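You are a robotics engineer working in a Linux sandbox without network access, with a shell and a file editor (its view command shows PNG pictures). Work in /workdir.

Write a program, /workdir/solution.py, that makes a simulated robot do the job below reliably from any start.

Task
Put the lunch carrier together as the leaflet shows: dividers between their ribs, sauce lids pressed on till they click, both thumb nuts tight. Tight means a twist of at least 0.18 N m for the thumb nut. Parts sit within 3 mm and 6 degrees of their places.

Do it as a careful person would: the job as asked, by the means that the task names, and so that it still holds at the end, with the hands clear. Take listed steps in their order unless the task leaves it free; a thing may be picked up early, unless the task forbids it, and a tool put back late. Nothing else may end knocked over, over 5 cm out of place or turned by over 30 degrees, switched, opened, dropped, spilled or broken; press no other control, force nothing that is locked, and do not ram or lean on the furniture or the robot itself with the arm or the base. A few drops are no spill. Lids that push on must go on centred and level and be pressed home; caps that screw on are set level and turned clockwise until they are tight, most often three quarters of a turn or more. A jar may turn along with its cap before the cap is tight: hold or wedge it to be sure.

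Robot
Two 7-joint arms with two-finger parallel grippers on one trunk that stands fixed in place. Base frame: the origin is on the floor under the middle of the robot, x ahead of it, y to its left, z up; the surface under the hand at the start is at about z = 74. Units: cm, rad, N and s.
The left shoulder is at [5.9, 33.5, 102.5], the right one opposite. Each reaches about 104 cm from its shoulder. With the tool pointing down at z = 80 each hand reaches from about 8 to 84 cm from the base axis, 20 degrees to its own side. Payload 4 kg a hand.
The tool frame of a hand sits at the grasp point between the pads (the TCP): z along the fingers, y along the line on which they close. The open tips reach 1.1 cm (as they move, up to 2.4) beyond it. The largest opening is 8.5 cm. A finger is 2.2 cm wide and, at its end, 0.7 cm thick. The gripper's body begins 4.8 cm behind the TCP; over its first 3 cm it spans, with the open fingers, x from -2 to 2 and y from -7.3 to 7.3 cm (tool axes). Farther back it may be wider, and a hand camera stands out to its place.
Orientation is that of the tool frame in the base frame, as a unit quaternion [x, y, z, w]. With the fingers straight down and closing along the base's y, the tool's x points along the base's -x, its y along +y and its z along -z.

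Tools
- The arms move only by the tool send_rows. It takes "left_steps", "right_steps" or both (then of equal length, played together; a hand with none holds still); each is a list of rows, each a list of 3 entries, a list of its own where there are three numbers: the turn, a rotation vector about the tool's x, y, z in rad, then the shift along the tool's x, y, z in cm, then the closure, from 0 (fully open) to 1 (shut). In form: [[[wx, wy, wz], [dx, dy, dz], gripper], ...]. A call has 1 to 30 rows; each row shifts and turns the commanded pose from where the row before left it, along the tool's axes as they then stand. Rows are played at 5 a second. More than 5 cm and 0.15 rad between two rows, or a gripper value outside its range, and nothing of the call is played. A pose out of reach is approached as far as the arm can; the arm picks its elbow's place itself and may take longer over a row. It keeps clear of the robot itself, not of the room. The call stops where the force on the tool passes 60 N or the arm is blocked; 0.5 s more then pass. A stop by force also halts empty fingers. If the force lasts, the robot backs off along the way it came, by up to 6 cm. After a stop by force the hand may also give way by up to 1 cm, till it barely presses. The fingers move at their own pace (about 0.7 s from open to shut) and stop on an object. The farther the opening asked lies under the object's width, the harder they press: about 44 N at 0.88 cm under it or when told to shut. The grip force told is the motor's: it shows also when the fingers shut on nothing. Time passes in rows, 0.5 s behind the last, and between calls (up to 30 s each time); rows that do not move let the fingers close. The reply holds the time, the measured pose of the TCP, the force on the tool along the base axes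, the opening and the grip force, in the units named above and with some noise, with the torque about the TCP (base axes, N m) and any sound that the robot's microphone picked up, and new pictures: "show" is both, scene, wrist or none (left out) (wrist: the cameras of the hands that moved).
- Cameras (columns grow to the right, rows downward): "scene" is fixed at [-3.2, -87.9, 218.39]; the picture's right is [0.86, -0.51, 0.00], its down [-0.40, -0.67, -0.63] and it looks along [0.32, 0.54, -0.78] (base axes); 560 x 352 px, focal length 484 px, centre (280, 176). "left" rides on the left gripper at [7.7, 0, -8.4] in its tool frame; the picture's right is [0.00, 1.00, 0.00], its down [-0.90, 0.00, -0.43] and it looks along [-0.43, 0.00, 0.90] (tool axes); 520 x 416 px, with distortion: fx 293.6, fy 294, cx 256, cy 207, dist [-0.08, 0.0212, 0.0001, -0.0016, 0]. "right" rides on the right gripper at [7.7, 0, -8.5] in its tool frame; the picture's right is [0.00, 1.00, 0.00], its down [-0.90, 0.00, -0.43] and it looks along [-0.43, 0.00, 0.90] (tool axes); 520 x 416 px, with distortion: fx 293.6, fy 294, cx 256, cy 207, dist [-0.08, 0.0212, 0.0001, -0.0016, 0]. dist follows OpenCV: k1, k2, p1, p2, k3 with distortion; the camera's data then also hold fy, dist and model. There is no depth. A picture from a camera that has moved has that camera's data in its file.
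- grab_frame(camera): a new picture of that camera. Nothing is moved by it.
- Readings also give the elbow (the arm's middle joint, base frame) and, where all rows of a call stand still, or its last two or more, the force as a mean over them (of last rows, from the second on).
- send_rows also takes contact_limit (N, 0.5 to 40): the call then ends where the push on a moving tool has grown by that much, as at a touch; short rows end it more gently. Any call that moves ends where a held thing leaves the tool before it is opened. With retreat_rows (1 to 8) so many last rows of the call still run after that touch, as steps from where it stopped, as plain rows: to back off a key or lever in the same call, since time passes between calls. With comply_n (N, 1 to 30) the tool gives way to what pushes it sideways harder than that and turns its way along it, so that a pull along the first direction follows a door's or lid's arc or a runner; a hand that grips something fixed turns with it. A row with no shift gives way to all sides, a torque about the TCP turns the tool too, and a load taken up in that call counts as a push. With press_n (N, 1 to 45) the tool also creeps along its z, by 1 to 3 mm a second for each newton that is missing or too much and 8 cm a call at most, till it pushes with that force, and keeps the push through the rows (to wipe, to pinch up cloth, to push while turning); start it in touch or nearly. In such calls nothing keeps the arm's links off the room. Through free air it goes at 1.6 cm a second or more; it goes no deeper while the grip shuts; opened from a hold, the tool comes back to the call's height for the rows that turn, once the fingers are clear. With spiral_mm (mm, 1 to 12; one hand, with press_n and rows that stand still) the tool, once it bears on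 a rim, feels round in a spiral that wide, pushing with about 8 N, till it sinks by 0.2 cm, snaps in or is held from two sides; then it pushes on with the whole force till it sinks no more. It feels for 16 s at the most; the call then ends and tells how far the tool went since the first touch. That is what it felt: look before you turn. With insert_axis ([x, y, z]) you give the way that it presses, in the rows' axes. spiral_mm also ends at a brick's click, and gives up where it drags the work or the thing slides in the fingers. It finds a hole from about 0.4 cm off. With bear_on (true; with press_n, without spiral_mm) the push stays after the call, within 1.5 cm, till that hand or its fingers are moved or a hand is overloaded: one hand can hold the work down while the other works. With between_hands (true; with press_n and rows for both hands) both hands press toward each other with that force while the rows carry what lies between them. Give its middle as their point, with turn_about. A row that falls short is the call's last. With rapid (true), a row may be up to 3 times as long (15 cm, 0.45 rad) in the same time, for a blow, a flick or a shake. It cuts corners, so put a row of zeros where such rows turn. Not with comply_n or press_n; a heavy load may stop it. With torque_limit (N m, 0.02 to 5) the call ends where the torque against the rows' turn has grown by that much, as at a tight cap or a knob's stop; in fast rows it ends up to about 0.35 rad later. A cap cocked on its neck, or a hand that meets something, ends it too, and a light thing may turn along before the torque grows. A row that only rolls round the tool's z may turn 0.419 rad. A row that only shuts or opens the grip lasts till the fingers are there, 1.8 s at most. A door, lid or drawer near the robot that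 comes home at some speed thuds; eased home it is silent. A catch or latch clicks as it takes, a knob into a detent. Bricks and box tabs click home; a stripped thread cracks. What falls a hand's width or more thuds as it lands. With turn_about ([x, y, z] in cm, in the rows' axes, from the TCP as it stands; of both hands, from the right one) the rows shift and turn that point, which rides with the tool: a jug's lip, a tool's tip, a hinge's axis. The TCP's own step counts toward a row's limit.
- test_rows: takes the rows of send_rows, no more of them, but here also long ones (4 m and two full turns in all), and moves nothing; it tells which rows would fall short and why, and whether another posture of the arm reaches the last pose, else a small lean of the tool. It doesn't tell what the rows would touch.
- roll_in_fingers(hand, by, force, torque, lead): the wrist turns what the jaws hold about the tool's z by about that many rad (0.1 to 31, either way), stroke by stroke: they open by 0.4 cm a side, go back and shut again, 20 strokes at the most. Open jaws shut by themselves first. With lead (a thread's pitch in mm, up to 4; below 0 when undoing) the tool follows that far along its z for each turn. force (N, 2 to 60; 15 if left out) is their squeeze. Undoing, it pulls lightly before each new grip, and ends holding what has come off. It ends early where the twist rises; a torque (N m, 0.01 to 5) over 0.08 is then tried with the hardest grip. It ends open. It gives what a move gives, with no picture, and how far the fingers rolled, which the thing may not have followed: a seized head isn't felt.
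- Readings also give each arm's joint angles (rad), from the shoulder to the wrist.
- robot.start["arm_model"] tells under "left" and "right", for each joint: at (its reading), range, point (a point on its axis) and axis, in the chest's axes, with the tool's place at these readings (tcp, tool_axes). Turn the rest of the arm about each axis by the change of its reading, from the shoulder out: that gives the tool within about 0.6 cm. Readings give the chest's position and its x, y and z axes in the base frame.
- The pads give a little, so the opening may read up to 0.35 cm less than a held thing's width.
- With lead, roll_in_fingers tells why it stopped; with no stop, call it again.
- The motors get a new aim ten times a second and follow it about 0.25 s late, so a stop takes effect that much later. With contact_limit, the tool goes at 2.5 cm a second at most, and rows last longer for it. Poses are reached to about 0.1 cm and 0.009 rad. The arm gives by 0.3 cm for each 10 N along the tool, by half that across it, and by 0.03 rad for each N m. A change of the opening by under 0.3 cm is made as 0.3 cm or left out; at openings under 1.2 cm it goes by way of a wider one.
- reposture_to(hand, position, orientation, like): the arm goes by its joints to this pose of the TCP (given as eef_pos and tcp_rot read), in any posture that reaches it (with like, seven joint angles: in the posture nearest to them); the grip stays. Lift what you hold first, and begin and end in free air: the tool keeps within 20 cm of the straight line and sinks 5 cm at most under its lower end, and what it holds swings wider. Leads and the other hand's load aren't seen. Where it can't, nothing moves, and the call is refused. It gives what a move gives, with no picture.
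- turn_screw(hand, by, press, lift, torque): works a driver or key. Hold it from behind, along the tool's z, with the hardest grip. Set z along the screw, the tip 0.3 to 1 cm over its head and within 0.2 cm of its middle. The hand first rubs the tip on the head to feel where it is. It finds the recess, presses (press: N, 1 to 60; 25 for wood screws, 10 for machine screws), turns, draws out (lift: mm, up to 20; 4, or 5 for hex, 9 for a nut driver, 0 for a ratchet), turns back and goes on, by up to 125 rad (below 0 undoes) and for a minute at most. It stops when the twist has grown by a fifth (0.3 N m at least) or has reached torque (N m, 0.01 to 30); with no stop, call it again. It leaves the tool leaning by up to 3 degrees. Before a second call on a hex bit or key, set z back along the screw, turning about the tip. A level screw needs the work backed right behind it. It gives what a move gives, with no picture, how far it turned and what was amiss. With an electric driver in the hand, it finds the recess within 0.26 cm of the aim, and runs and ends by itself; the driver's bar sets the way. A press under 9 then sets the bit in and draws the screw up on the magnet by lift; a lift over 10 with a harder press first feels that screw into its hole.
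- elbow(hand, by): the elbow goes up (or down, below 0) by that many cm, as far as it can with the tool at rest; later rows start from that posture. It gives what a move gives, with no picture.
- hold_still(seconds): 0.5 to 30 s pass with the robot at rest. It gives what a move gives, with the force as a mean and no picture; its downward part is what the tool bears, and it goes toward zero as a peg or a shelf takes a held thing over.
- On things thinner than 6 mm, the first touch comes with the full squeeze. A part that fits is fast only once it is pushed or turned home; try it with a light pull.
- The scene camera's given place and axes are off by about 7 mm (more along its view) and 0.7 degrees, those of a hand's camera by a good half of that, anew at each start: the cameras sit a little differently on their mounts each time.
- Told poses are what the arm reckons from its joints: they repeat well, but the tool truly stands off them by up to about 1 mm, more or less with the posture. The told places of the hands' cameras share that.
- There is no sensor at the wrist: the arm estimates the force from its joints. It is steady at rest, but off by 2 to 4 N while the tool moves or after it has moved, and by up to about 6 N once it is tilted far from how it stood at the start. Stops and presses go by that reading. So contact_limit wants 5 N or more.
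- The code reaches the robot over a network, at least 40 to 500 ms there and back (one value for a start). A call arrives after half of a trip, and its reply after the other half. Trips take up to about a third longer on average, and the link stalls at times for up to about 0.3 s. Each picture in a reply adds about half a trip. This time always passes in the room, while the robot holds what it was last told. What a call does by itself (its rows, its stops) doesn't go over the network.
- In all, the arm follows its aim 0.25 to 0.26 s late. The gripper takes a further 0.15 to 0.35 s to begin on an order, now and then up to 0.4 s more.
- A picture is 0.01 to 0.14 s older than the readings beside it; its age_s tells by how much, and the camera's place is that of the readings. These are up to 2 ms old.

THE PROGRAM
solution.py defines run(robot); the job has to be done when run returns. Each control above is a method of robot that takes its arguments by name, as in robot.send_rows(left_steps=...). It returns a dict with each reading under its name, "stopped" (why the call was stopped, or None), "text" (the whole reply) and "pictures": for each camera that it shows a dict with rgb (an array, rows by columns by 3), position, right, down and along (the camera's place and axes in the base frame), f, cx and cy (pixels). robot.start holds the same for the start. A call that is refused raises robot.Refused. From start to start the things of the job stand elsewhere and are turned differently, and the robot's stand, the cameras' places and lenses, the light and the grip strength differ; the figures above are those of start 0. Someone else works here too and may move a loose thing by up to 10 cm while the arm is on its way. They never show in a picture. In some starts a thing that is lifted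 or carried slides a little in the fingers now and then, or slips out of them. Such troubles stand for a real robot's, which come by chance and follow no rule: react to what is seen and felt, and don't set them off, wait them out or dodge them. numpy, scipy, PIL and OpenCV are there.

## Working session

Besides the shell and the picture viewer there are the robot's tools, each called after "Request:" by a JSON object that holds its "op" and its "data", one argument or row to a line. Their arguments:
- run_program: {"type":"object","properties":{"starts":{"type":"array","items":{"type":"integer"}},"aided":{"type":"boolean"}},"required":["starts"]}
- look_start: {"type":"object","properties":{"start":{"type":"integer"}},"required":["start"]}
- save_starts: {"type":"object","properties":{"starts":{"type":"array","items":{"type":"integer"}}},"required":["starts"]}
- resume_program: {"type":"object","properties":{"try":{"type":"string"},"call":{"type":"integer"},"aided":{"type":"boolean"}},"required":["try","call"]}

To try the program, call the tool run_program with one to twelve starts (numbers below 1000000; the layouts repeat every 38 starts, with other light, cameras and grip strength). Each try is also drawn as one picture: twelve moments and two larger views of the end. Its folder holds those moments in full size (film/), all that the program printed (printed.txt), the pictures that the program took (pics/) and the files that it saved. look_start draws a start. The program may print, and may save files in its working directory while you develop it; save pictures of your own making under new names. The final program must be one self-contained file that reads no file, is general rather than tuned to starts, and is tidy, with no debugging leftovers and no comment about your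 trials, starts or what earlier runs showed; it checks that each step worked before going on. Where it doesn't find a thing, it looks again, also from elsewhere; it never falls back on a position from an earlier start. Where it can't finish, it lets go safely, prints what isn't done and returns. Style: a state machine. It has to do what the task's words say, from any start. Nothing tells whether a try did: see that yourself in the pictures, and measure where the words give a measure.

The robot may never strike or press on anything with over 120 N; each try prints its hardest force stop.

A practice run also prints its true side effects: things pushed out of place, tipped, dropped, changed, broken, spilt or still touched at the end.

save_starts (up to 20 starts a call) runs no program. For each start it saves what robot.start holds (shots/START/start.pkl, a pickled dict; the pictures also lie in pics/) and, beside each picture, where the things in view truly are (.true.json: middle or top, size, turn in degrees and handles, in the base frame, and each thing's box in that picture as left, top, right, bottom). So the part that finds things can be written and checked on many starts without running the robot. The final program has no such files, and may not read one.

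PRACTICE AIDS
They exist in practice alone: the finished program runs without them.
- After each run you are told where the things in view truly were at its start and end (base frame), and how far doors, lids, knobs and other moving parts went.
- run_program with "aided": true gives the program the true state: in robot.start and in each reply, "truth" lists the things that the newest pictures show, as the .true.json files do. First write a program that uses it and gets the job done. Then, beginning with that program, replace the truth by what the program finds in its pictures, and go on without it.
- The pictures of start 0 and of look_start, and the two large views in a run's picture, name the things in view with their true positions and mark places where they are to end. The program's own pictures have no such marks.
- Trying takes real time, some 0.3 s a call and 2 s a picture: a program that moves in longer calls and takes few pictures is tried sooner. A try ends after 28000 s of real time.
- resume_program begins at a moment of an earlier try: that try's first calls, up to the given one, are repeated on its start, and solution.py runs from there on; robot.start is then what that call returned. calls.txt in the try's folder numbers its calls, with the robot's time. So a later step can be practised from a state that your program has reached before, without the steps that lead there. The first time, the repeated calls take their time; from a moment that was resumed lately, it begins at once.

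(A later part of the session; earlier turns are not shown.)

Request:
{"op": "run_program", "data": {
  "starts": [80,81,82,84,85,87,91,94,98,102,110,111],
  "aided": true
}}

```text
start 80: the program ran to its end; ended at 1275 s after 583 calls; force stops 0; side effects: none; picture: runs/029_start80/film.png
truly, at the start (base frame, cm): lunch carrier frame middle [69.3, 2.8, 83.8], turned -87.0 degrees; blue enamel pot middle [76.0, 24.5, 77.5], turned -45.0 degrees; steel pot lid middle [77.7, -15.5, 75.6], turned -90.0 degrees; pot divider middle [67.2, -30.0, 76.5], turned -90.0 degrees; white enamel pot middle [57.6, 49.3, 77.3], turned -67.0 degrees; steel pot lid middle [77.7, -30.0, 75.6], turned -90.0 degrees; pot divider middle [61.7, -30.0, 76.5], turned -90.0 degrees; red enamel pot middle [76.0, 39.2, 77.5], turned -45.0 degrees; steel pot lid middle [63.9, -15.5, 75.6], turned -90.0 degrees; yellow sauce cup middle [63.2, 28.0, 76.1], turned -90.0 degrees; orange sauce cup middle [57.7, 9.8, 75.3], turned -126.0 degrees; handle bar middle [52.4, -18.6, 77.2], turned 100.0 degrees; yellow sauce lid middle [55.7, 20.8, 75.4], turned 180.0 degrees; thumb nut middle [56.0, -29.6, 75.6], turned -11.0 degrees; orange sauce lid middle [55.7, 28.0, 75.4], turned 180.0 degrees; thumb nut middle [57.6, -37.3, 75.6], turned 127.0 degrees
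truly, at the end (base frame, cm): lunch carrier frame middle [54.8, -0.1, 83.8], turned -48.0 degrees; blue enamel pot middle [54.8, -0.2, 77.2], turned -48.0 degrees; steel pot lid middle [54.9, -0.1, 90.9], turned -81.0 degrees; white enamel pot middle [54.8, -0.2, 83.0], turned -48.0 degrees; steel pot lid middle [54.9, -0.1, 85.2], turned -64.0 degrees; red enamel pot middle [54.8, -0.1, 88.7], turned -48.0 degrees; steel pot lid middle [54.8, -0.1, 79.4], turned -82.0 degrees; yellow sauce cup middle [56.5, -1.9, 87.7], turned -49.0 degrees; orange sauce cup middle [53.2, 1.6, 87.7], turned -142.0 degrees; handle bar middle [54.8, -0.2, 94.1], turned 131.0 degrees; yellow sauce lid middle [56.5, -1.9, 89.1], turned -119.0 degrees; orange sauce lid middle [53.2, 1.6, 89.1], turned -93.0 degrees; thumb nut middle [50.4, 4.8, 92.9], turned 155.0 degrees; enamel pot board middle [67.7, 32.0, 74.4], turned -90.0 degrees
The lunch carrier is put together.

start 81: the program ran to its end; ended at 1394 s after 695 calls; force stops 0; side effects: none; picture: runs/029_start81/film.png
truly, at the start (base frame, cm): lunch carrier frame middle [65.4, 10.1, 83.8], turned -81.0 degrees; blue enamel pot middle [70.7, 30.4, 77.5], turned -46.0 degrees; steel pot lid middle [73.8, -11.1, 75.6], turned -92.0 degrees; pot divider middle [62.8, -25.3, 76.5], turned -92.0 degrees; white enamel pot middle [51.8, 52.1, 77.5], turned -86.0 degrees; steel pot lid middle [75.3, -24.9, 75.6], turned 84.0 degrees; pot divider middle [57.3, -25.2, 76.5], turned -92.0 degrees; red enamel pot middle [70.9, 45.1, 77.5], turned -46.0 degrees; steel pot lid middle [60.0, -10.7, 75.6], turned -92.0 degrees; yellow sauce cup middle [58.0, 34.0, 76.1], turned -91.0 degrees; orange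 sauce cup middle [50.9, 9.3, 75.3], turned -112.0 degrees; handle bar middle [49.9, -11.9, 77.2], turned -92.0 degrees; yellow sauce lid middle [50.4, 27.0, 75.4], turned 179.0 degrees; thumb nut middle [50.4, -24.5, 75.6], turned 178.0 degrees; orange sauce lid middle [50.5, 34.2, 75.4], turned 179.0 degrees; thumb nut middle [49.1, -28.9, 75.6], turned 7.0 degrees
truly, at the end (base frame, cm): lunch carrier frame middle [53.7, 7.1, 83.8], turned -47.0 degrees; blue enamel pot middle [53.7, 7.2, 77.3], turned -47.0 degrees; steel pot lid middle [53.7, 7.1, 90.9], turned -97.0 degrees; white enamel pot middle [53.6, 7.1, 83.0], turned -48.0 degrees; steel pot lid middle [53.6, 7.2, 85.2], turned 112.0 degrees; red enamel pot middle [53.7, 7.1, 88.8], turned -47.0 degrees; handle bar middle [53.7, 7.0, 94.1], turned -47.0 degrees; thumb nut middle [49.3, 12.0, 93.0], turned 79.0 degrees; thumb nut middle [58.2, 2.3, 92.9], turned -136.0 degrees; enamel pot board middle [62.5, 38.0, 74.4], turned -91.0 degrees
Setback with the carrier: it slipped out of the fingers
The lunch carrier is put together.

start 82: the program ran to its end; ended at 1412 s after 672 calls; force stops 0; side effects: none; picture: runs/029_start82/film.png
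truly, at the start (base frame, cm): lunch carrier frame middle [64.7, 19.8, 83.8], turned -86.0 degrees; blue enamel pot middle [70.3, 40.3, 77.5], turned -44.0 degrees; steel pot lid middle [72.7, -0.5, 75.6], turned -90.0 degrees; pot divider middle [62.2, -15.0, 76.5], turned -90.0 degrees; white enamel pot middle [48.7, 63.4, 77.5], turned -68.0 degrees; steel pot lid middle [72.7, -15.0, 75.6], turned -90.0 degrees; pot divider middle [56.7, -15.0, 76.5], turned -90.0 degrees; red enamel pot middle [69.9, 55.0, 77.5], turned -44.0 degrees; steel pot lid middle [58.9, -0.5, 75.6], turned -90.0 degrees; yellow sauce cup middle [57.4, 43.5, 76.1], turned -89.0 degrees; orange sauce cup middle [51.1, 16.2, 75.3], turned 41.0 degrees; handle bar middle [48.9, -2.0, 77.2], turned -90.0 degrees; yellow sauce lid middle [50.1, 36.1, 75.4], turned -179.0 degrees; thumb nut middle [49.7, -14.5, 75.6], turned 180.0 degrees; orange sauce lid middle [49.9, 43.3, 75.4], turned -179.0 degrees; thumb nut middle [49.0, -21.9, 75.6], turned -34.0 degrees
truly, at the end (base frame, cm): lunch carrier frame middle [49.9, 15.1, 83.8], turned -48.0 degrees; blue enamel pot middle [49.9, 15.2, 77.2], turned -48.0 degrees; steel pot lid middle [49.9, 15.1, 85.1], turned -108.0 degrees; white enamel pot middle [49.9, 15.2, 82.9], turned -48.0 degrees; steel pot lid middle [50.0, 15.3, 90.9], turned -108.0 degrees; red enamel pot middle [49.9, 15.2, 88.7], turned -48.0 degrees; steel pot lid middle [49.9, 15.3, 79.4], turned -78.0 degrees; yellow sauce cup middle [51.5, 13.4, 87.6], turned -72.0 degrees; orange sauce cup middle [48.2, 17.0, 87.6], turned 9.0 degrees; handle bar middle [49.9, 15.2, 94.1], turned -48.0 degrees; yellow sauce lid middle [51.5, 13.4, 89.0], turned -92.0 degrees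; thumb nut middle [45.4, 20.0, 92.9], turned 145.0 degrees; orange sauce lid middle [48.2, 17.0, 89.2], turned -91.0 degrees; thumb nut middle [54.4, 10.3, 92.9], turned -177.0 degrees; enamel pot board middle [61.8, 47.6, 74.4], turned -89.0 degrees
Setback with the lid: it has been moved
Setback with the yellow cap: it has moved in the fingers
The lunch carrier is put together.

start 84: the program ran to its end; ended at 1374 s after 646 calls; force stops 0; side effects: none; picture: runs/029_start84/film.png
truly, at the start (base frame, cm): lunch carrier frame middle [69.6, 10.1, 83.8], turned 162.0 degrees; blue enamel pot middle [71.0, 29.5, 77.5], turned -45.0 degrees; steel pot lid middle [72.7, -10.5, 75.6], turned -90.0 degrees; pot divider middle [62.2, -25.0, 76.5], turned -90.0 degrees; white enamel pot middle [52.9, 54.1, 77.3], turned 101.0 degrees; steel pot lid middle [72.7, -25.0, 75.6], turned -90.0 degrees; pot divider middle [56.7, -25.0, 76.5], turned -90.0 degrees; red enamel pot middle [71.0, 44.2, 77.5], turned -45.0 degrees; steel pot lid middle [57.7, -11.5, 75.6], turned 152.0 degrees; yellow sauce cup middle [45.2, 39.7, 75.9], turned 8.0 degrees; orange sauce cup middle [52.5, 13.9, 75.3], turned -18.0 degrees; handle bar middle [46.2, -13.4, 77.2], turned -90.0 degrees; yellow sauce lid middle [50.7, 25.8, 75.4], turned 180.0 degrees; thumb nut middle [49.8, -25.8, 75.6], turned -168.0 degrees; orange sauce lid middle [50.7, 33.0, 75.4], turned 180.0 degrees; thumb nut middle [50.5, -32.3, 75.6], turned 63.0 degrees
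truly, at the end (base frame, cm): lunch carrier frame middle [51.9, 8.2, 83.8], turned 131.0 degrees; blue enamel pot middle [51.9, 8.2, 77.2], turned -49.0 degrees; steel pot lid middle [52.0, 8.2, 90.9], turned -109.0 degrees; white enamel pot middle [51.9, 8.2, 83.0], turned 131.0 degrees; steel pot lid middle [52.0, 8.2, 85.2], turned -61.0 degrees; red enamel pot middle [52.0, 8.2, 88.7], turned -49.0 degrees; steel pot lid middle [51.9, 8.3, 79.4], turned 148.0 degrees; yellow sauce cup middle [53.6, 6.4, 87.7], turned 64.0 degrees; orange sauce cup middle [50.4, 10.1, 87.7], turned -105.0 degrees; handle bar middle [51.9, 8.2, 94.1], turned -49.0 degrees; yellow sauce lid middle [53.7, 6.3, 89.2], turned -127.0 degrees; thumb nut middle [47.5, 13.2, 92.9], turned -139.0 degrees; orange sauce lid middle [50.5, 10.1, 89.2], turned -97.0 degrees; enamel pot board middle [62.7, 37.0, 74.4], turned -90.0 degrees
The lunch carrier is put together.

start 85: the program ran to its end; ended at 1403 s after 633 calls; force stops 0; side effects: none; picture: runs/029_start85/film.png
truly, at the start (base frame, cm): lunch carrier frame middle [65.5, -2.0, 83.8], turned -92.0 degrees; blue enamel pot middle [70.8, 20.3, 77.5], turned -47.0 degrees; steel pot lid middle [72.7, -20.5, 75.6], turned -90.0 degrees; pot divider middle [62.2, -35.0, 76.5], turned -90.0 degrees; white enamel pot middle [51.0, 45.2, 77.4], turned -89.0 degrees; steel pot lid middle [72.7, -35.0, 75.6], turned -90.0 degrees; pot divider middle [56.7, -35.0, 76.5], turned -90.0 degrees; red enamel pot middle [71.2, 35.0, 77.5], turned -47.0 degrees; steel pot lid middle [58.9, -20.5, 75.6], turned -90.0 degrees; yellow sauce cup middle [51.0, 32.9, 76.1], turned 87.0 degrees; orange sauce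 cup middle [52.4, 4.8, 75.3], turned -144.0 degrees; handle bar middle [48.9, -22.0, 77.2], turned -90.0 degrees; yellow sauce lid middle [50.4, 17.2, 75.4], turned 178.0 degrees; thumb nut middle [51.2, -33.1, 75.6], turned 44.0 degrees; orange sauce lid middle [50.6, 24.4, 75.4], turned 178.0 degrees; thumb nut middle [50.9, -42.0, 75.6], turned 79.0 degrees
truly, at the end (base frame, cm): lunch carrier frame middle [53.9, -1.2, 83.8], turned -49.0 degrees; blue enamel pot middle [53.8, -1.2, 77.2], turned -48.0 degrees; steel pot lid middle [54.0, -1.0, 90.9], turned -93.0 degrees; white enamel pot middle [53.9, -1.1, 83.0], turned -49.0 degrees; steel pot lid middle [54.0, -1.1, 85.1], turned -63.0 degrees; red enamel pot middle [53.9, -1.1, 88.7], turned -49.0 degrees; steel pot lid middle [53.8, -1.2, 79.4], turned -90.0 degrees; yellow sauce cup middle [55.6, -2.9, 87.6], turned 116.0 degrees; orange sauce cup middle [52.3, 0.8, 87.7], turned -143.0 degrees; handle bar middle [54.0, -1.2, 94.1], turned -49.0 degrees; yellow sauce lid middle [55.6, -2.9, 89.1], turned -126.0 degrees; thumb nut middle [58.3, -6.1, 92.8], turned -160.0 degrees; orange sauce lid middle [52.3, 0.8, 89.1], turned -96.0 degrees; thumb nut middle [49.5, 3.8, 92.9], turned 94.0 degrees; pot lid board middle [62.7, -28.0, 75.1], turned -90.0 degrees; enamel pot board middle [62.7, 28.1, 74.4], turned -92.0 degrees
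The lunch carrier is put together.

start 87: the program ran to its end; ended at 1502 s after 626 calls; force stops 0; side effects: none; picture: runs/029_start87/film.png
truly, at the start (base frame, cm): lunch carrier frame middle [69.3, 9.5, 83.8], turned 155.0 degrees; blue enamel pot middle [71.0, 29.5, 77.5], turned -45.0 degrees; steel pot lid middle [72.7, -10.5, 75.6], turned -90.0 degrees; pot divider middle [62.2, -25.0, 76.5], turned -90.0 degrees; white enamel pot middle [48.8, 47.4, 77.5], turned 86.0 degrees; steel pot lid middle [72.7, -25.0, 75.6], turned -90.0 degrees; pot divider middle [56.7, -25.0, 76.5], turned -90.0 degrees; red enamel pot middle [71.0, 44.2, 77.5], turned -45.0 degrees; steel pot lid middle [58.9, -10.5, 75.6], turned -90.0 degrees; yellow sauce cup middle [58.2, 33.0, 76.1], turned -90.0 degrees; orange sauce cup middle [51.6, 12.1, 75.3], turned -138.0 degrees; handle bar middle [63.5, -36.3, 76.4], turned 2.0 degrees; yellow sauce lid middle [50.7, 25.8, 75.4], turned 180.0 degrees; thumb nut middle [49.7, -24.5, 75.6], turned -180.0 degrees; orange sauce lid middle [50.7, 33.0, 75.4], turned 180.0 degrees; thumb nut middle [49.7, -30.3, 75.6], turned 180.0 degrees
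truly, at the end (base frame, cm): lunch carrier frame middle [52.0, 7.8, 83.8], turned 132.0 degrees; blue enamel pot middle [52.0, 7.9, 77.2], turned -47.0 degrees; steel pot lid middle [52.0, 7.8, 90.9], turned -96.0 degrees; white enamel pot middle [52.0, 7.9, 83.0], turned 133.0 degrees; steel pot lid middle [52.0, 7.9, 85.2], turned -63.0 degrees; red enamel pot middle [52.0, 7.9, 88.7], turned -48.0 degrees; steel pot lid middle [52.0, 7.9, 79.4], turned -92.0 degrees; yellow sauce cup middle [53.7, 6.0, 87.7], turned -78.0 degrees; orange sauce cup middle [50.3, 9.7, 87.7], turned -128.0 degrees; handle bar middle [52.0, 7.8, 94.1], turned -48.0 degrees; yellow sauce lid middle [53.7, 6.0, 89.1], turned -126.0 degrees; thumb nut middle [47.6, 12.7, 92.9], turned -159.0 degrees; orange sauce lid middle [50.3, 9.7, 89.2], turned -93.0 degrees; enamel pot board middle [62.7, 37.0, 74.4], turned -90.0 degrees
The lunch carrier is put together.

start 91: the program ran to its end; ended at 1502 s after 676 calls; force stops 0; side effects: none; picture: runs/029_start91/film.png
truly, at the start (base frame, cm): lunch carrier frame middle [68.8, 9.8, 83.8], turned 180.0 degrees; blue enamel pot middle [69.9, 29.7, 77.5], turned -47.0 degrees; steel pot lid middle [72.7, -10.5, 75.6], turned -90.0 degrees; pot divider middle [62.2, -25.0, 76.5], turned -90.0 degrees; white enamel pot middle [49.5, 46.4, 77.5], turned 5.0 degrees; steel pot lid middle [72.7, -25.0, 75.6], turned -90.0 degrees; pot divider middle [56.7, -25.0, 76.5], turned -90.0 degrees; red enamel pot middle [70.3, 44.4, 77.5], turned -47.0 degrees; steel pot lid middle [58.9, -10.5, 75.6], turned -90.0 degrees; yellow sauce cup middle [57.2, 33.6, 76.1], turned -92.0 degrees; orange sauce cup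 middle [57.0, 26.4, 76.1], turned -92.0 degrees; handle bar middle [56.9, -37.3, 76.4], turned -167.0 degrees; yellow sauce lid middle [49.5, 26.6, 75.4], turned 178.0 degrees; thumb nut middle [51.4, -24.7, 75.6], turned 126.0 degrees; orange sauce lid middle [49.7, 33.8, 75.4], turned 178.0 degrees; thumb nut middle [49.7, -30.3, 75.6], turned 180.0 degrees
truly, at the end (base frame, cm): lunch carrier frame middle [52.5, 8.1, 83.8], turned 131.0 degrees; blue enamel pot middle [52.5, 8.2, 77.2], turned -49.0 degrees; steel pot lid middle [52.4, 8.1, 90.9], turned -110.0 degrees; white enamel pot middle [52.4, 8.2, 83.0], turned -49.0 degrees; steel pot lid middle [52.4, 8.1, 85.2], turned -67.0 degrees; red enamel pot middle [52.4, 8.1, 88.7], turned -49.0 degrees; steel pot lid middle [52.5, 8.2, 79.4], turned -94.0 degrees; yellow sauce cup middle [54.0, 6.3, 87.7], turned -80.0 degrees; orange sauce cup middle [50.7, 10.0, 87.7], turned -87.0 degrees; handle bar middle [52.5, 8.2, 94.1], turned 131.0 degrees; yellow sauce lid middle [54.0, 6.3, 89.1], turned -124.0 degrees; thumb nut middle [56.8, 3.1, 92.9], turned -50.0 degrees; orange sauce lid middle [50.8, 10.0, 89.2], turned -99.0 degrees; enamel pot board middle [61.8, 37.4, 74.4], turned -92.0 degrees
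The lunch carrier is put together.

start 94: the program ran to its end; ended at 1456 s after 636 calls; force stops 0; side effects: none; picture: runs/029_start94/film.png
truly, at the start (base frame, cm): lunch carrier frame middle [69.1, 9.3, 83.8], turned -24.0 degrees; blue enamel pot middle [71.0, 29.5, 77.5], turned -45.0 degrees; steel pot lid middle [72.8, -13.2, 75.6], turned -11.0 degrees; pot divider middle [62.5, -26.8, 76.5], turned -91.0 degrees; white enamel pot middle [54.4, 44.2, 77.5], turned -45.0 degrees; steel pot lid middle [73.0, -26.9, 75.6], turned -91.0 degrees; pot divider middle [57.0, -26.7, 76.5], turned -91.0 degrees; red enamel pot middle [71.0, 44.2, 77.5], turned -45.0 degrees; steel pot lid middle [59.4, -12.3, 75.6], turned -91.0 degrees; yellow sauce cup middle [58.2, 33.0, 76.1], turned -90.0 degrees; orange sauce cup middle [50.9, 20.1, 75.7], turned 82.0 degrees; handle bar middle [49.4, -13.6, 77.2], turned -91.0 degrees; yellow sauce lid middle [50.7, 25.8, 75.4], turned 180.0 degrees; thumb nut middle [51.3, -24.5, 75.6], turned -145.0 degrees; orange sauce lid middle [50.7, 33.0, 75.4], turned 180.0 degrees; thumb nut middle [50.2, -29.5, 75.6], turned 28.0 degrees
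truly, at the end (base frame, cm): lunch carrier frame middle [52.9, 7.3, 83.8], turned -48.0 degrees; blue enamel pot middle [52.9, 7.3, 77.2], turned -48.0 degrees; white enamel pot middle [52.9, 7.3, 83.0], turned -48.0 degrees; steel pot lid middle [52.9, 7.4, 85.2], turned -64.0 degrees; red enamel pot middle [52.9, 7.4, 88.7], turned -47.0 degrees; steel pot lid middle [52.9, 7.4, 79.4], turned -90.0 degrees; yellow sauce cup middle [54.7, 5.6, 87.7], turned -59.0 degrees; orange sauce cup middle [51.3, 9.1, 87.7], turned -49.0 degrees; yellow sauce lid middle [54.7, 5.6, 89.1], turned -123.0 degrees; orange sauce lid middle [51.4, 9.1, 89.2], turned -95.0 degrees; enamel pot board middle [62.7, 37.0, 74.4], turned -90.0 degrees
Setback with the nut: it slipped out of the fingers
The lunch carrier is put together.

start 98: the program ran to its end; ended at 1788 s after 756 calls; force stops 0; side effects: none; picture: runs/029_start98/film.png
truly, at the start (base frame, cm): lunch carrier frame middle [70.5, 4.1, 83.8], turned -2.0 degrees; blue enamel pot middle [70.4, 19.3, 77.5], turned -9.0 degrees; steel pot lid middle [72.5, -17.3, 75.6], turned -94.0 degrees; pot divider middle [61.2, -31.1, 76.5], turned -94.0 degrees; white enamel pot middle [51.8, 48.6, 77.3], turned -75.0 degrees; steel pot lid middle [71.6, -31.7, 75.6], turned -94.0 degrees; pot divider middle [55.7, -30.8, 76.5], turned -94.0 degrees; red enamel pot middle [77.3, 37.7, 77.5], turned -84.0 degrees; steel pot lid middle [58.7, -16.4, 75.6], turned -94.0 degrees; yellow sauce cup middle [57.0, 27.2, 76.1], turned -92.0 degrees; orange sauce cup middle [55.5, 19.2, 76.1], turned 118.0 degrees; handle bar middle [48.7, -17.3, 77.2], turned -94.0 degrees; yellow sauce lid middle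 [47.5, 19.7, 75.4], turned -46.0 degrees; thumb nut middle [48.7, -29.8, 75.6], turned 176.0 degrees; orange sauce lid middle [49.5, 27.4, 75.4], turned 178.0 degrees; thumb nut middle [48.4, -35.6, 75.6], turned 176.0 degrees
truly, at the end (base frame, cm): lunch carrier frame middle [53.9, 3.1, 83.8], turned -48.0 degrees; blue enamel pot middle [53.8, 3.1, 77.2], turned -48.0 degrees; steel pot lid middle [53.9, 3.1, 90.9], turned -104.0 degrees; white enamel pot middle [53.8, 3.1, 83.0], turned -49.0 degrees; steel pot lid middle [53.9, 3.1, 85.2], turned -62.0 degrees; red enamel pot middle [53.8, 3.1, 88.7], turned -48.0 degrees; steel pot lid middle [53.9, 3.2, 79.4], turned -94.0 degrees; yellow sauce cup middle [55.5, 1.2, 87.7], turned -64.0 degrees; orange sauce cup middle [52.2, 4.8, 87.7], turned 179.0 degrees; handle bar middle [53.9, 3.1, 94.1], turned -48.0 degrees; yellow sauce lid middle [55.5, 1.2, 89.1], turned 37.0 degrees; thumb nut middle [58.3, -1.9, 92.9], turned 26.0 degrees; orange sauce lid middle [52.2, 4.8, 89.1], turned -98.0 degrees; thumb nut middle [49.5, 8.0, 92.9], turned -158.0 degrees; enamel pot board middle [61.6, 31.0, 74.4], turned -92.0 degrees; pot lid board middle [62.1, -24.1, 75.1], turned -94.0 degrees
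Setback with the divider: it has moved in the fingers
Setback with the lid: it has been moved
Setback with the orange cup: it does not go in
Setback with the orange cup: it does not go in
Setback with the orange cup: it does not go in
Setback with the orange cup: it does not go in
Setback with the yellow cap: it slipped out of the fingers
Setback with the lid: it slipped out of the fingers
The lunch carrier is put together.

start 102: the program ran to its end; ended at 1391 s after 609 calls; force stops 0; side effects: none; picture: runs/029_start102/film.png
truly, at the start (base frame, cm): lunch carrier frame middle [60.9, 7.7, 83.8], turned -156.0 degrees; blue enamel pot middle [70.9, 26.2, 77.5], turned 179.0 degrees; steel pot lid middle [72.3, -12.6, 75.6], turned -93.0 degrees; pot divider middle [61.0, -26.4, 76.5], turned -93.0 degrees; white enamel pot middle [52.6, 43.0, 77.5], turned -46.0 degrees; steel pot lid middle [72.2, -26.6, 75.6], turned 151.0 degrees; pot divider middle [55.5, -26.1, 76.5], turned -93.0 degrees; red enamel pot middle [78.9, 44.2, 77.4], turned -15.0 degrees; steel pot lid middle [58.5, -11.8, 75.6], turned -93.0 degrees; yellow sauce cup middle [56.2, 31.7, 76.1], turned -91.0 degrees; orange sauce cup middle [56.0, 24.5, 76.1], turned -91.0 degrees; handle bar middle [48.5, -12.7, 77.2], turned -93.0 degrees; yellow sauce lid middle [47.5, 23.7, 75.4], turned 3.0 degrees; thumb nut middle [48.5, -25.2, 75.6], turned 177.0 degrees; orange sauce lid middle [48.7, 31.9, 75.4], turned 179.0 degrees; thumb nut middle [48.2, -31.0, 75.6], turned 177.0 degrees
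truly, at the end (base frame, cm): lunch carrier frame middle [53.5, 7.1, 83.8], turned 132.0 degrees; blue enamel pot middle [53.5, 7.2, 77.2], turned 132.0 degrees; steel pot lid middle [53.6, 7.2, 90.9], turned -108.0 degrees; white enamel pot middle [53.5, 7.2, 83.0], turned -48.0 degrees; steel pot lid middle [53.5, 7.2, 85.2], turned 175.0 degrees; red enamel pot middle [53.6, 7.2, 88.7], turned -48.0 degrees; steel pot lid middle [53.6, 7.1, 79.4], turned -96.0 degrees; yellow sauce cup middle [55.3, 5.5, 87.7], turned -47.0 degrees; orange sauce cup middle [52.0, 9.1, 87.7], turned -167.0 degrees; handle bar middle [53.6, 7.1, 94.1], turned -48.0 degrees; yellow sauce lid middle [55.3, 5.5, 89.1], turned 54.0 degrees; orange sauce lid middle [52.0, 9.1, 89.1], turned -91.0 degrees; thumb nut middle [49.1, 12.0, 92.9], turned -116.0 degrees; enamel pot board middle [60.8, 35.6, 74.4], turned -91.0 degrees
Setback with the blue pot: it slipped out of the fingers
Setback with the blue pot: it slipped out of the fingers
The lunch carrier is put together.

start 110: the program ran to its end; ended at 1411 s after 601 calls; force stops 0; side effects: none; picture: runs/029_start110/film.png
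truly, at the start (base frame, cm): lunch carrier frame middle [73.5, 8.9, 83.8], turned -124.0 degrees; blue enamel pot middle [76.0, 29.5, 77.5], turned -45.0 degrees; steel pot lid middle [77.7, -10.5, 75.6], turned -90.0 degrees; pot divider middle [67.2, -25.0, 76.5], turned -90.0 degrees; white enamel pot middle [55.8, 53.0, 77.5], turned -142.0 degrees; steel pot lid middle [77.7, -25.0, 75.6], turned -90.0 degrees; pot divider middle [61.7, -25.0, 76.5], turned -90.0 degrees; red enamel pot middle [76.0, 44.2, 77.5], turned -45.0 degrees; steel pot lid middle [62.1, -10.9, 75.6], turned -105.0 degrees; yellow sauce cup middle [61.9, 38.3, 76.1], turned 5.0 degrees; orange sauce cup middle [56.4, 5.6, 75.3], turned -124.0 degrees; handle bar middle [67.9, -37.3, 76.4], turned 6.0 degrees; yellow sauce lid middle [55.7, 25.8, 75.4], turned 180.0 degrees; thumb nut middle [54.7, -24.5, 75.6], turned 180.0 degrees; orange sauce lid middle [55.7, 33.0, 75.4], turned 180.0 degrees; thumb nut middle [54.7, -30.3, 75.6], turned 180.0 degrees
truly, at the end (base frame, cm): lunch carrier frame middle [55.2, 5.3, 83.8], turned -49.0 degrees; blue enamel pot middle [55.2, 5.3, 77.2], turned -50.0 degrees; steel pot lid middle [55.3, 5.3, 90.9], turned -91.0 degrees; white enamel pot middle [55.2, 5.4, 83.0], turned -49.0 degrees; steel pot lid middle [55.3, 5.4, 85.2], turned -64.0 degrees; red enamel pot middle [55.2, 5.3, 88.7], turned -49.0 degrees; steel pot lid middle [55.3, 5.4, 79.4], turned -125.0 degrees; yellow sauce cup middle [56.9, 3.4, 87.7], turned 15.0 degrees; orange sauce cup middle [53.7, 7.1, 87.7], turned -112.0 degrees; handle bar middle [55.2, 5.4, 94.1], turned -50.0 degrees; yellow sauce lid middle [56.9, 3.4, 89.1], turned -121.0 degrees; thumb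 nut middle [50.9, 10.3, 92.9], turned -161.0 degrees; orange sauce lid middle [53.7, 7.1, 89.1], turned -95.0 degrees; enamel pot board middle [67.7, 37.0, 74.4], turned -90.0 degrees
The lunch carrier is put together.

start 111: the program ran to its end; ended at 1641 s after 688 calls; force stops 0; side effects: none; picture: runs/029_start111/film.png
truly, at the start (base frame, cm): lunch carrier frame middle [70.0, 19.7, 83.8], turned -86.0 degrees; blue enamel pot middle [75.3, 40.3, 77.5], turned -45.0 degrees; steel pot lid middle [80.7, -2.4, 75.6], turned -91.0 degrees; pot divider middle [69.9, -16.7, 76.5], turned -91.0 degrees; white enamel pot middle [51.9, 62.3, 77.5], turned -115.0 degrees; steel pot lid middle [79.0, -15.6, 75.6], turned -179.0 degrees; pot divider middle [64.4, -16.5, 76.5], turned -91.0 degrees; red enamel pot middle [75.2, 55.0, 77.5], turned -45.0 degrees; steel pot lid middle [66.9, -2.1, 75.6], turned -91.0 degrees; yellow sauce cup middle [62.5, 43.7, 76.1], turned -90.0 degrees; orange sauce cup middle [60.4, 34.0, 76.1], turned 118.0 degrees; handle bar middle [56.9, -3.4, 77.2], turned -91.0 degrees; yellow sauce lid middle [53.6, 35.9, 75.4], turned -18.0 degrees; thumb nut middle [56.7, -14.0, 75.6], turned -102.0 degrees; orange sauce lid middle [55.0, 43.6, 75.4], turned -180.0 degrees; thumb nut middle [57.6, -20.8, 75.6], turned 130.0 degrees
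truly, at the end (base frame, cm): lunch carrier frame middle [54.2, 15.1, 83.8], turned -63.0 degrees; blue enamel pot middle [54.3, 15.2, 77.2], turned -63.0 degrees; steel pot lid middle [54.4, 15.2, 90.9], turned -81.0 degrees; white enamel pot middle [54.3, 15.2, 83.0], turned -63.0 degrees; steel pot lid middle [54.3, 15.2, 85.2], turned 148.0 degrees; red enamel pot middle [54.3, 15.2, 88.7], turned -63.0 degrees; steel pot lid middle [54.4, 15.1, 79.4], turned -121.0 degrees; handle bar middle [54.3, 15.1, 94.1], turned -63.0 degrees; thumb nut middle [51.2, 21.0, 92.9], turned -16.0 degrees; enamel pot board middle [67.0, 47.7, 74.4], turned -90.0 degrees
Setback with the divider: it slipped out of the fingers
Setback with the divider: it slipped out of the fingers
Setback with the divider: it cannot be seated as it is held
Setback with the divider: it slipped out of the fingers
The lunch carrier is put together.
```

```bash
cd /workdir && ls && export OMP_NUM_THREADS=1 && python ver.py 029
```

```text
__pycache__
build.py
d0.pkl
dbg.py
dev.py
div.pkl
e1.py
ed.py
exp
fing.py
fits.py
geo.pkl
geo.py
gfit.py
harness.py
lg.sh
lib.py
montage.py
old_g_job.py.txt
pics
rect.py
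runs
shots
show.py
solution.py
src
src_024
src_026
src_028
src_029
start0
surv.py
t.py
t1.py
t10.py
t11.py
t2.py
t20.py
t21.py
t3.py
t30.py
t31.py
t32.py
t33.py
t34.py
t35.py
t36.py
t37.py
t38.py
t4.py
t5.py
t6.py
t7.py
t8.py
t9.py
tab.py
tr.py
tr2.py
tr3.py
tw.py
tw2.py
v
ver.py
start102 15 divider0:0.22/+0.1 cup1:0.19/+0.0 cup0:0.21/+0.0 cap1:0.19/-0.0 cap0:0.21/-0.0
start110 15 cup0:0.23/+0.0 cap0:0.23/-0.0
start111 15 divider0:0.22/+0.1 cap0:0.26/+0.1 lid2:0.22/-0.1
start80 15 lid1:0.20/+0.0 cup0:0.19/+0.0 cap0:0.19/-0.0
start81 15 lid1:0.22/+0.0 cap1:0.17/+0.2
start82 15 
start84 15 cup1:0.19/+0.0 cap1:0.19/+0.1 nut0:0.08/+0.2
start85 15 lid1:0.20/+0.0 lid2:0.20/-0.1
start87 15 
start91 15 lid0:0.20/-0.0
start94 15 nut0:0.03/+0.2
start98 15 divider0:0.22/+0.1 nut0:0.03/+0.2
```

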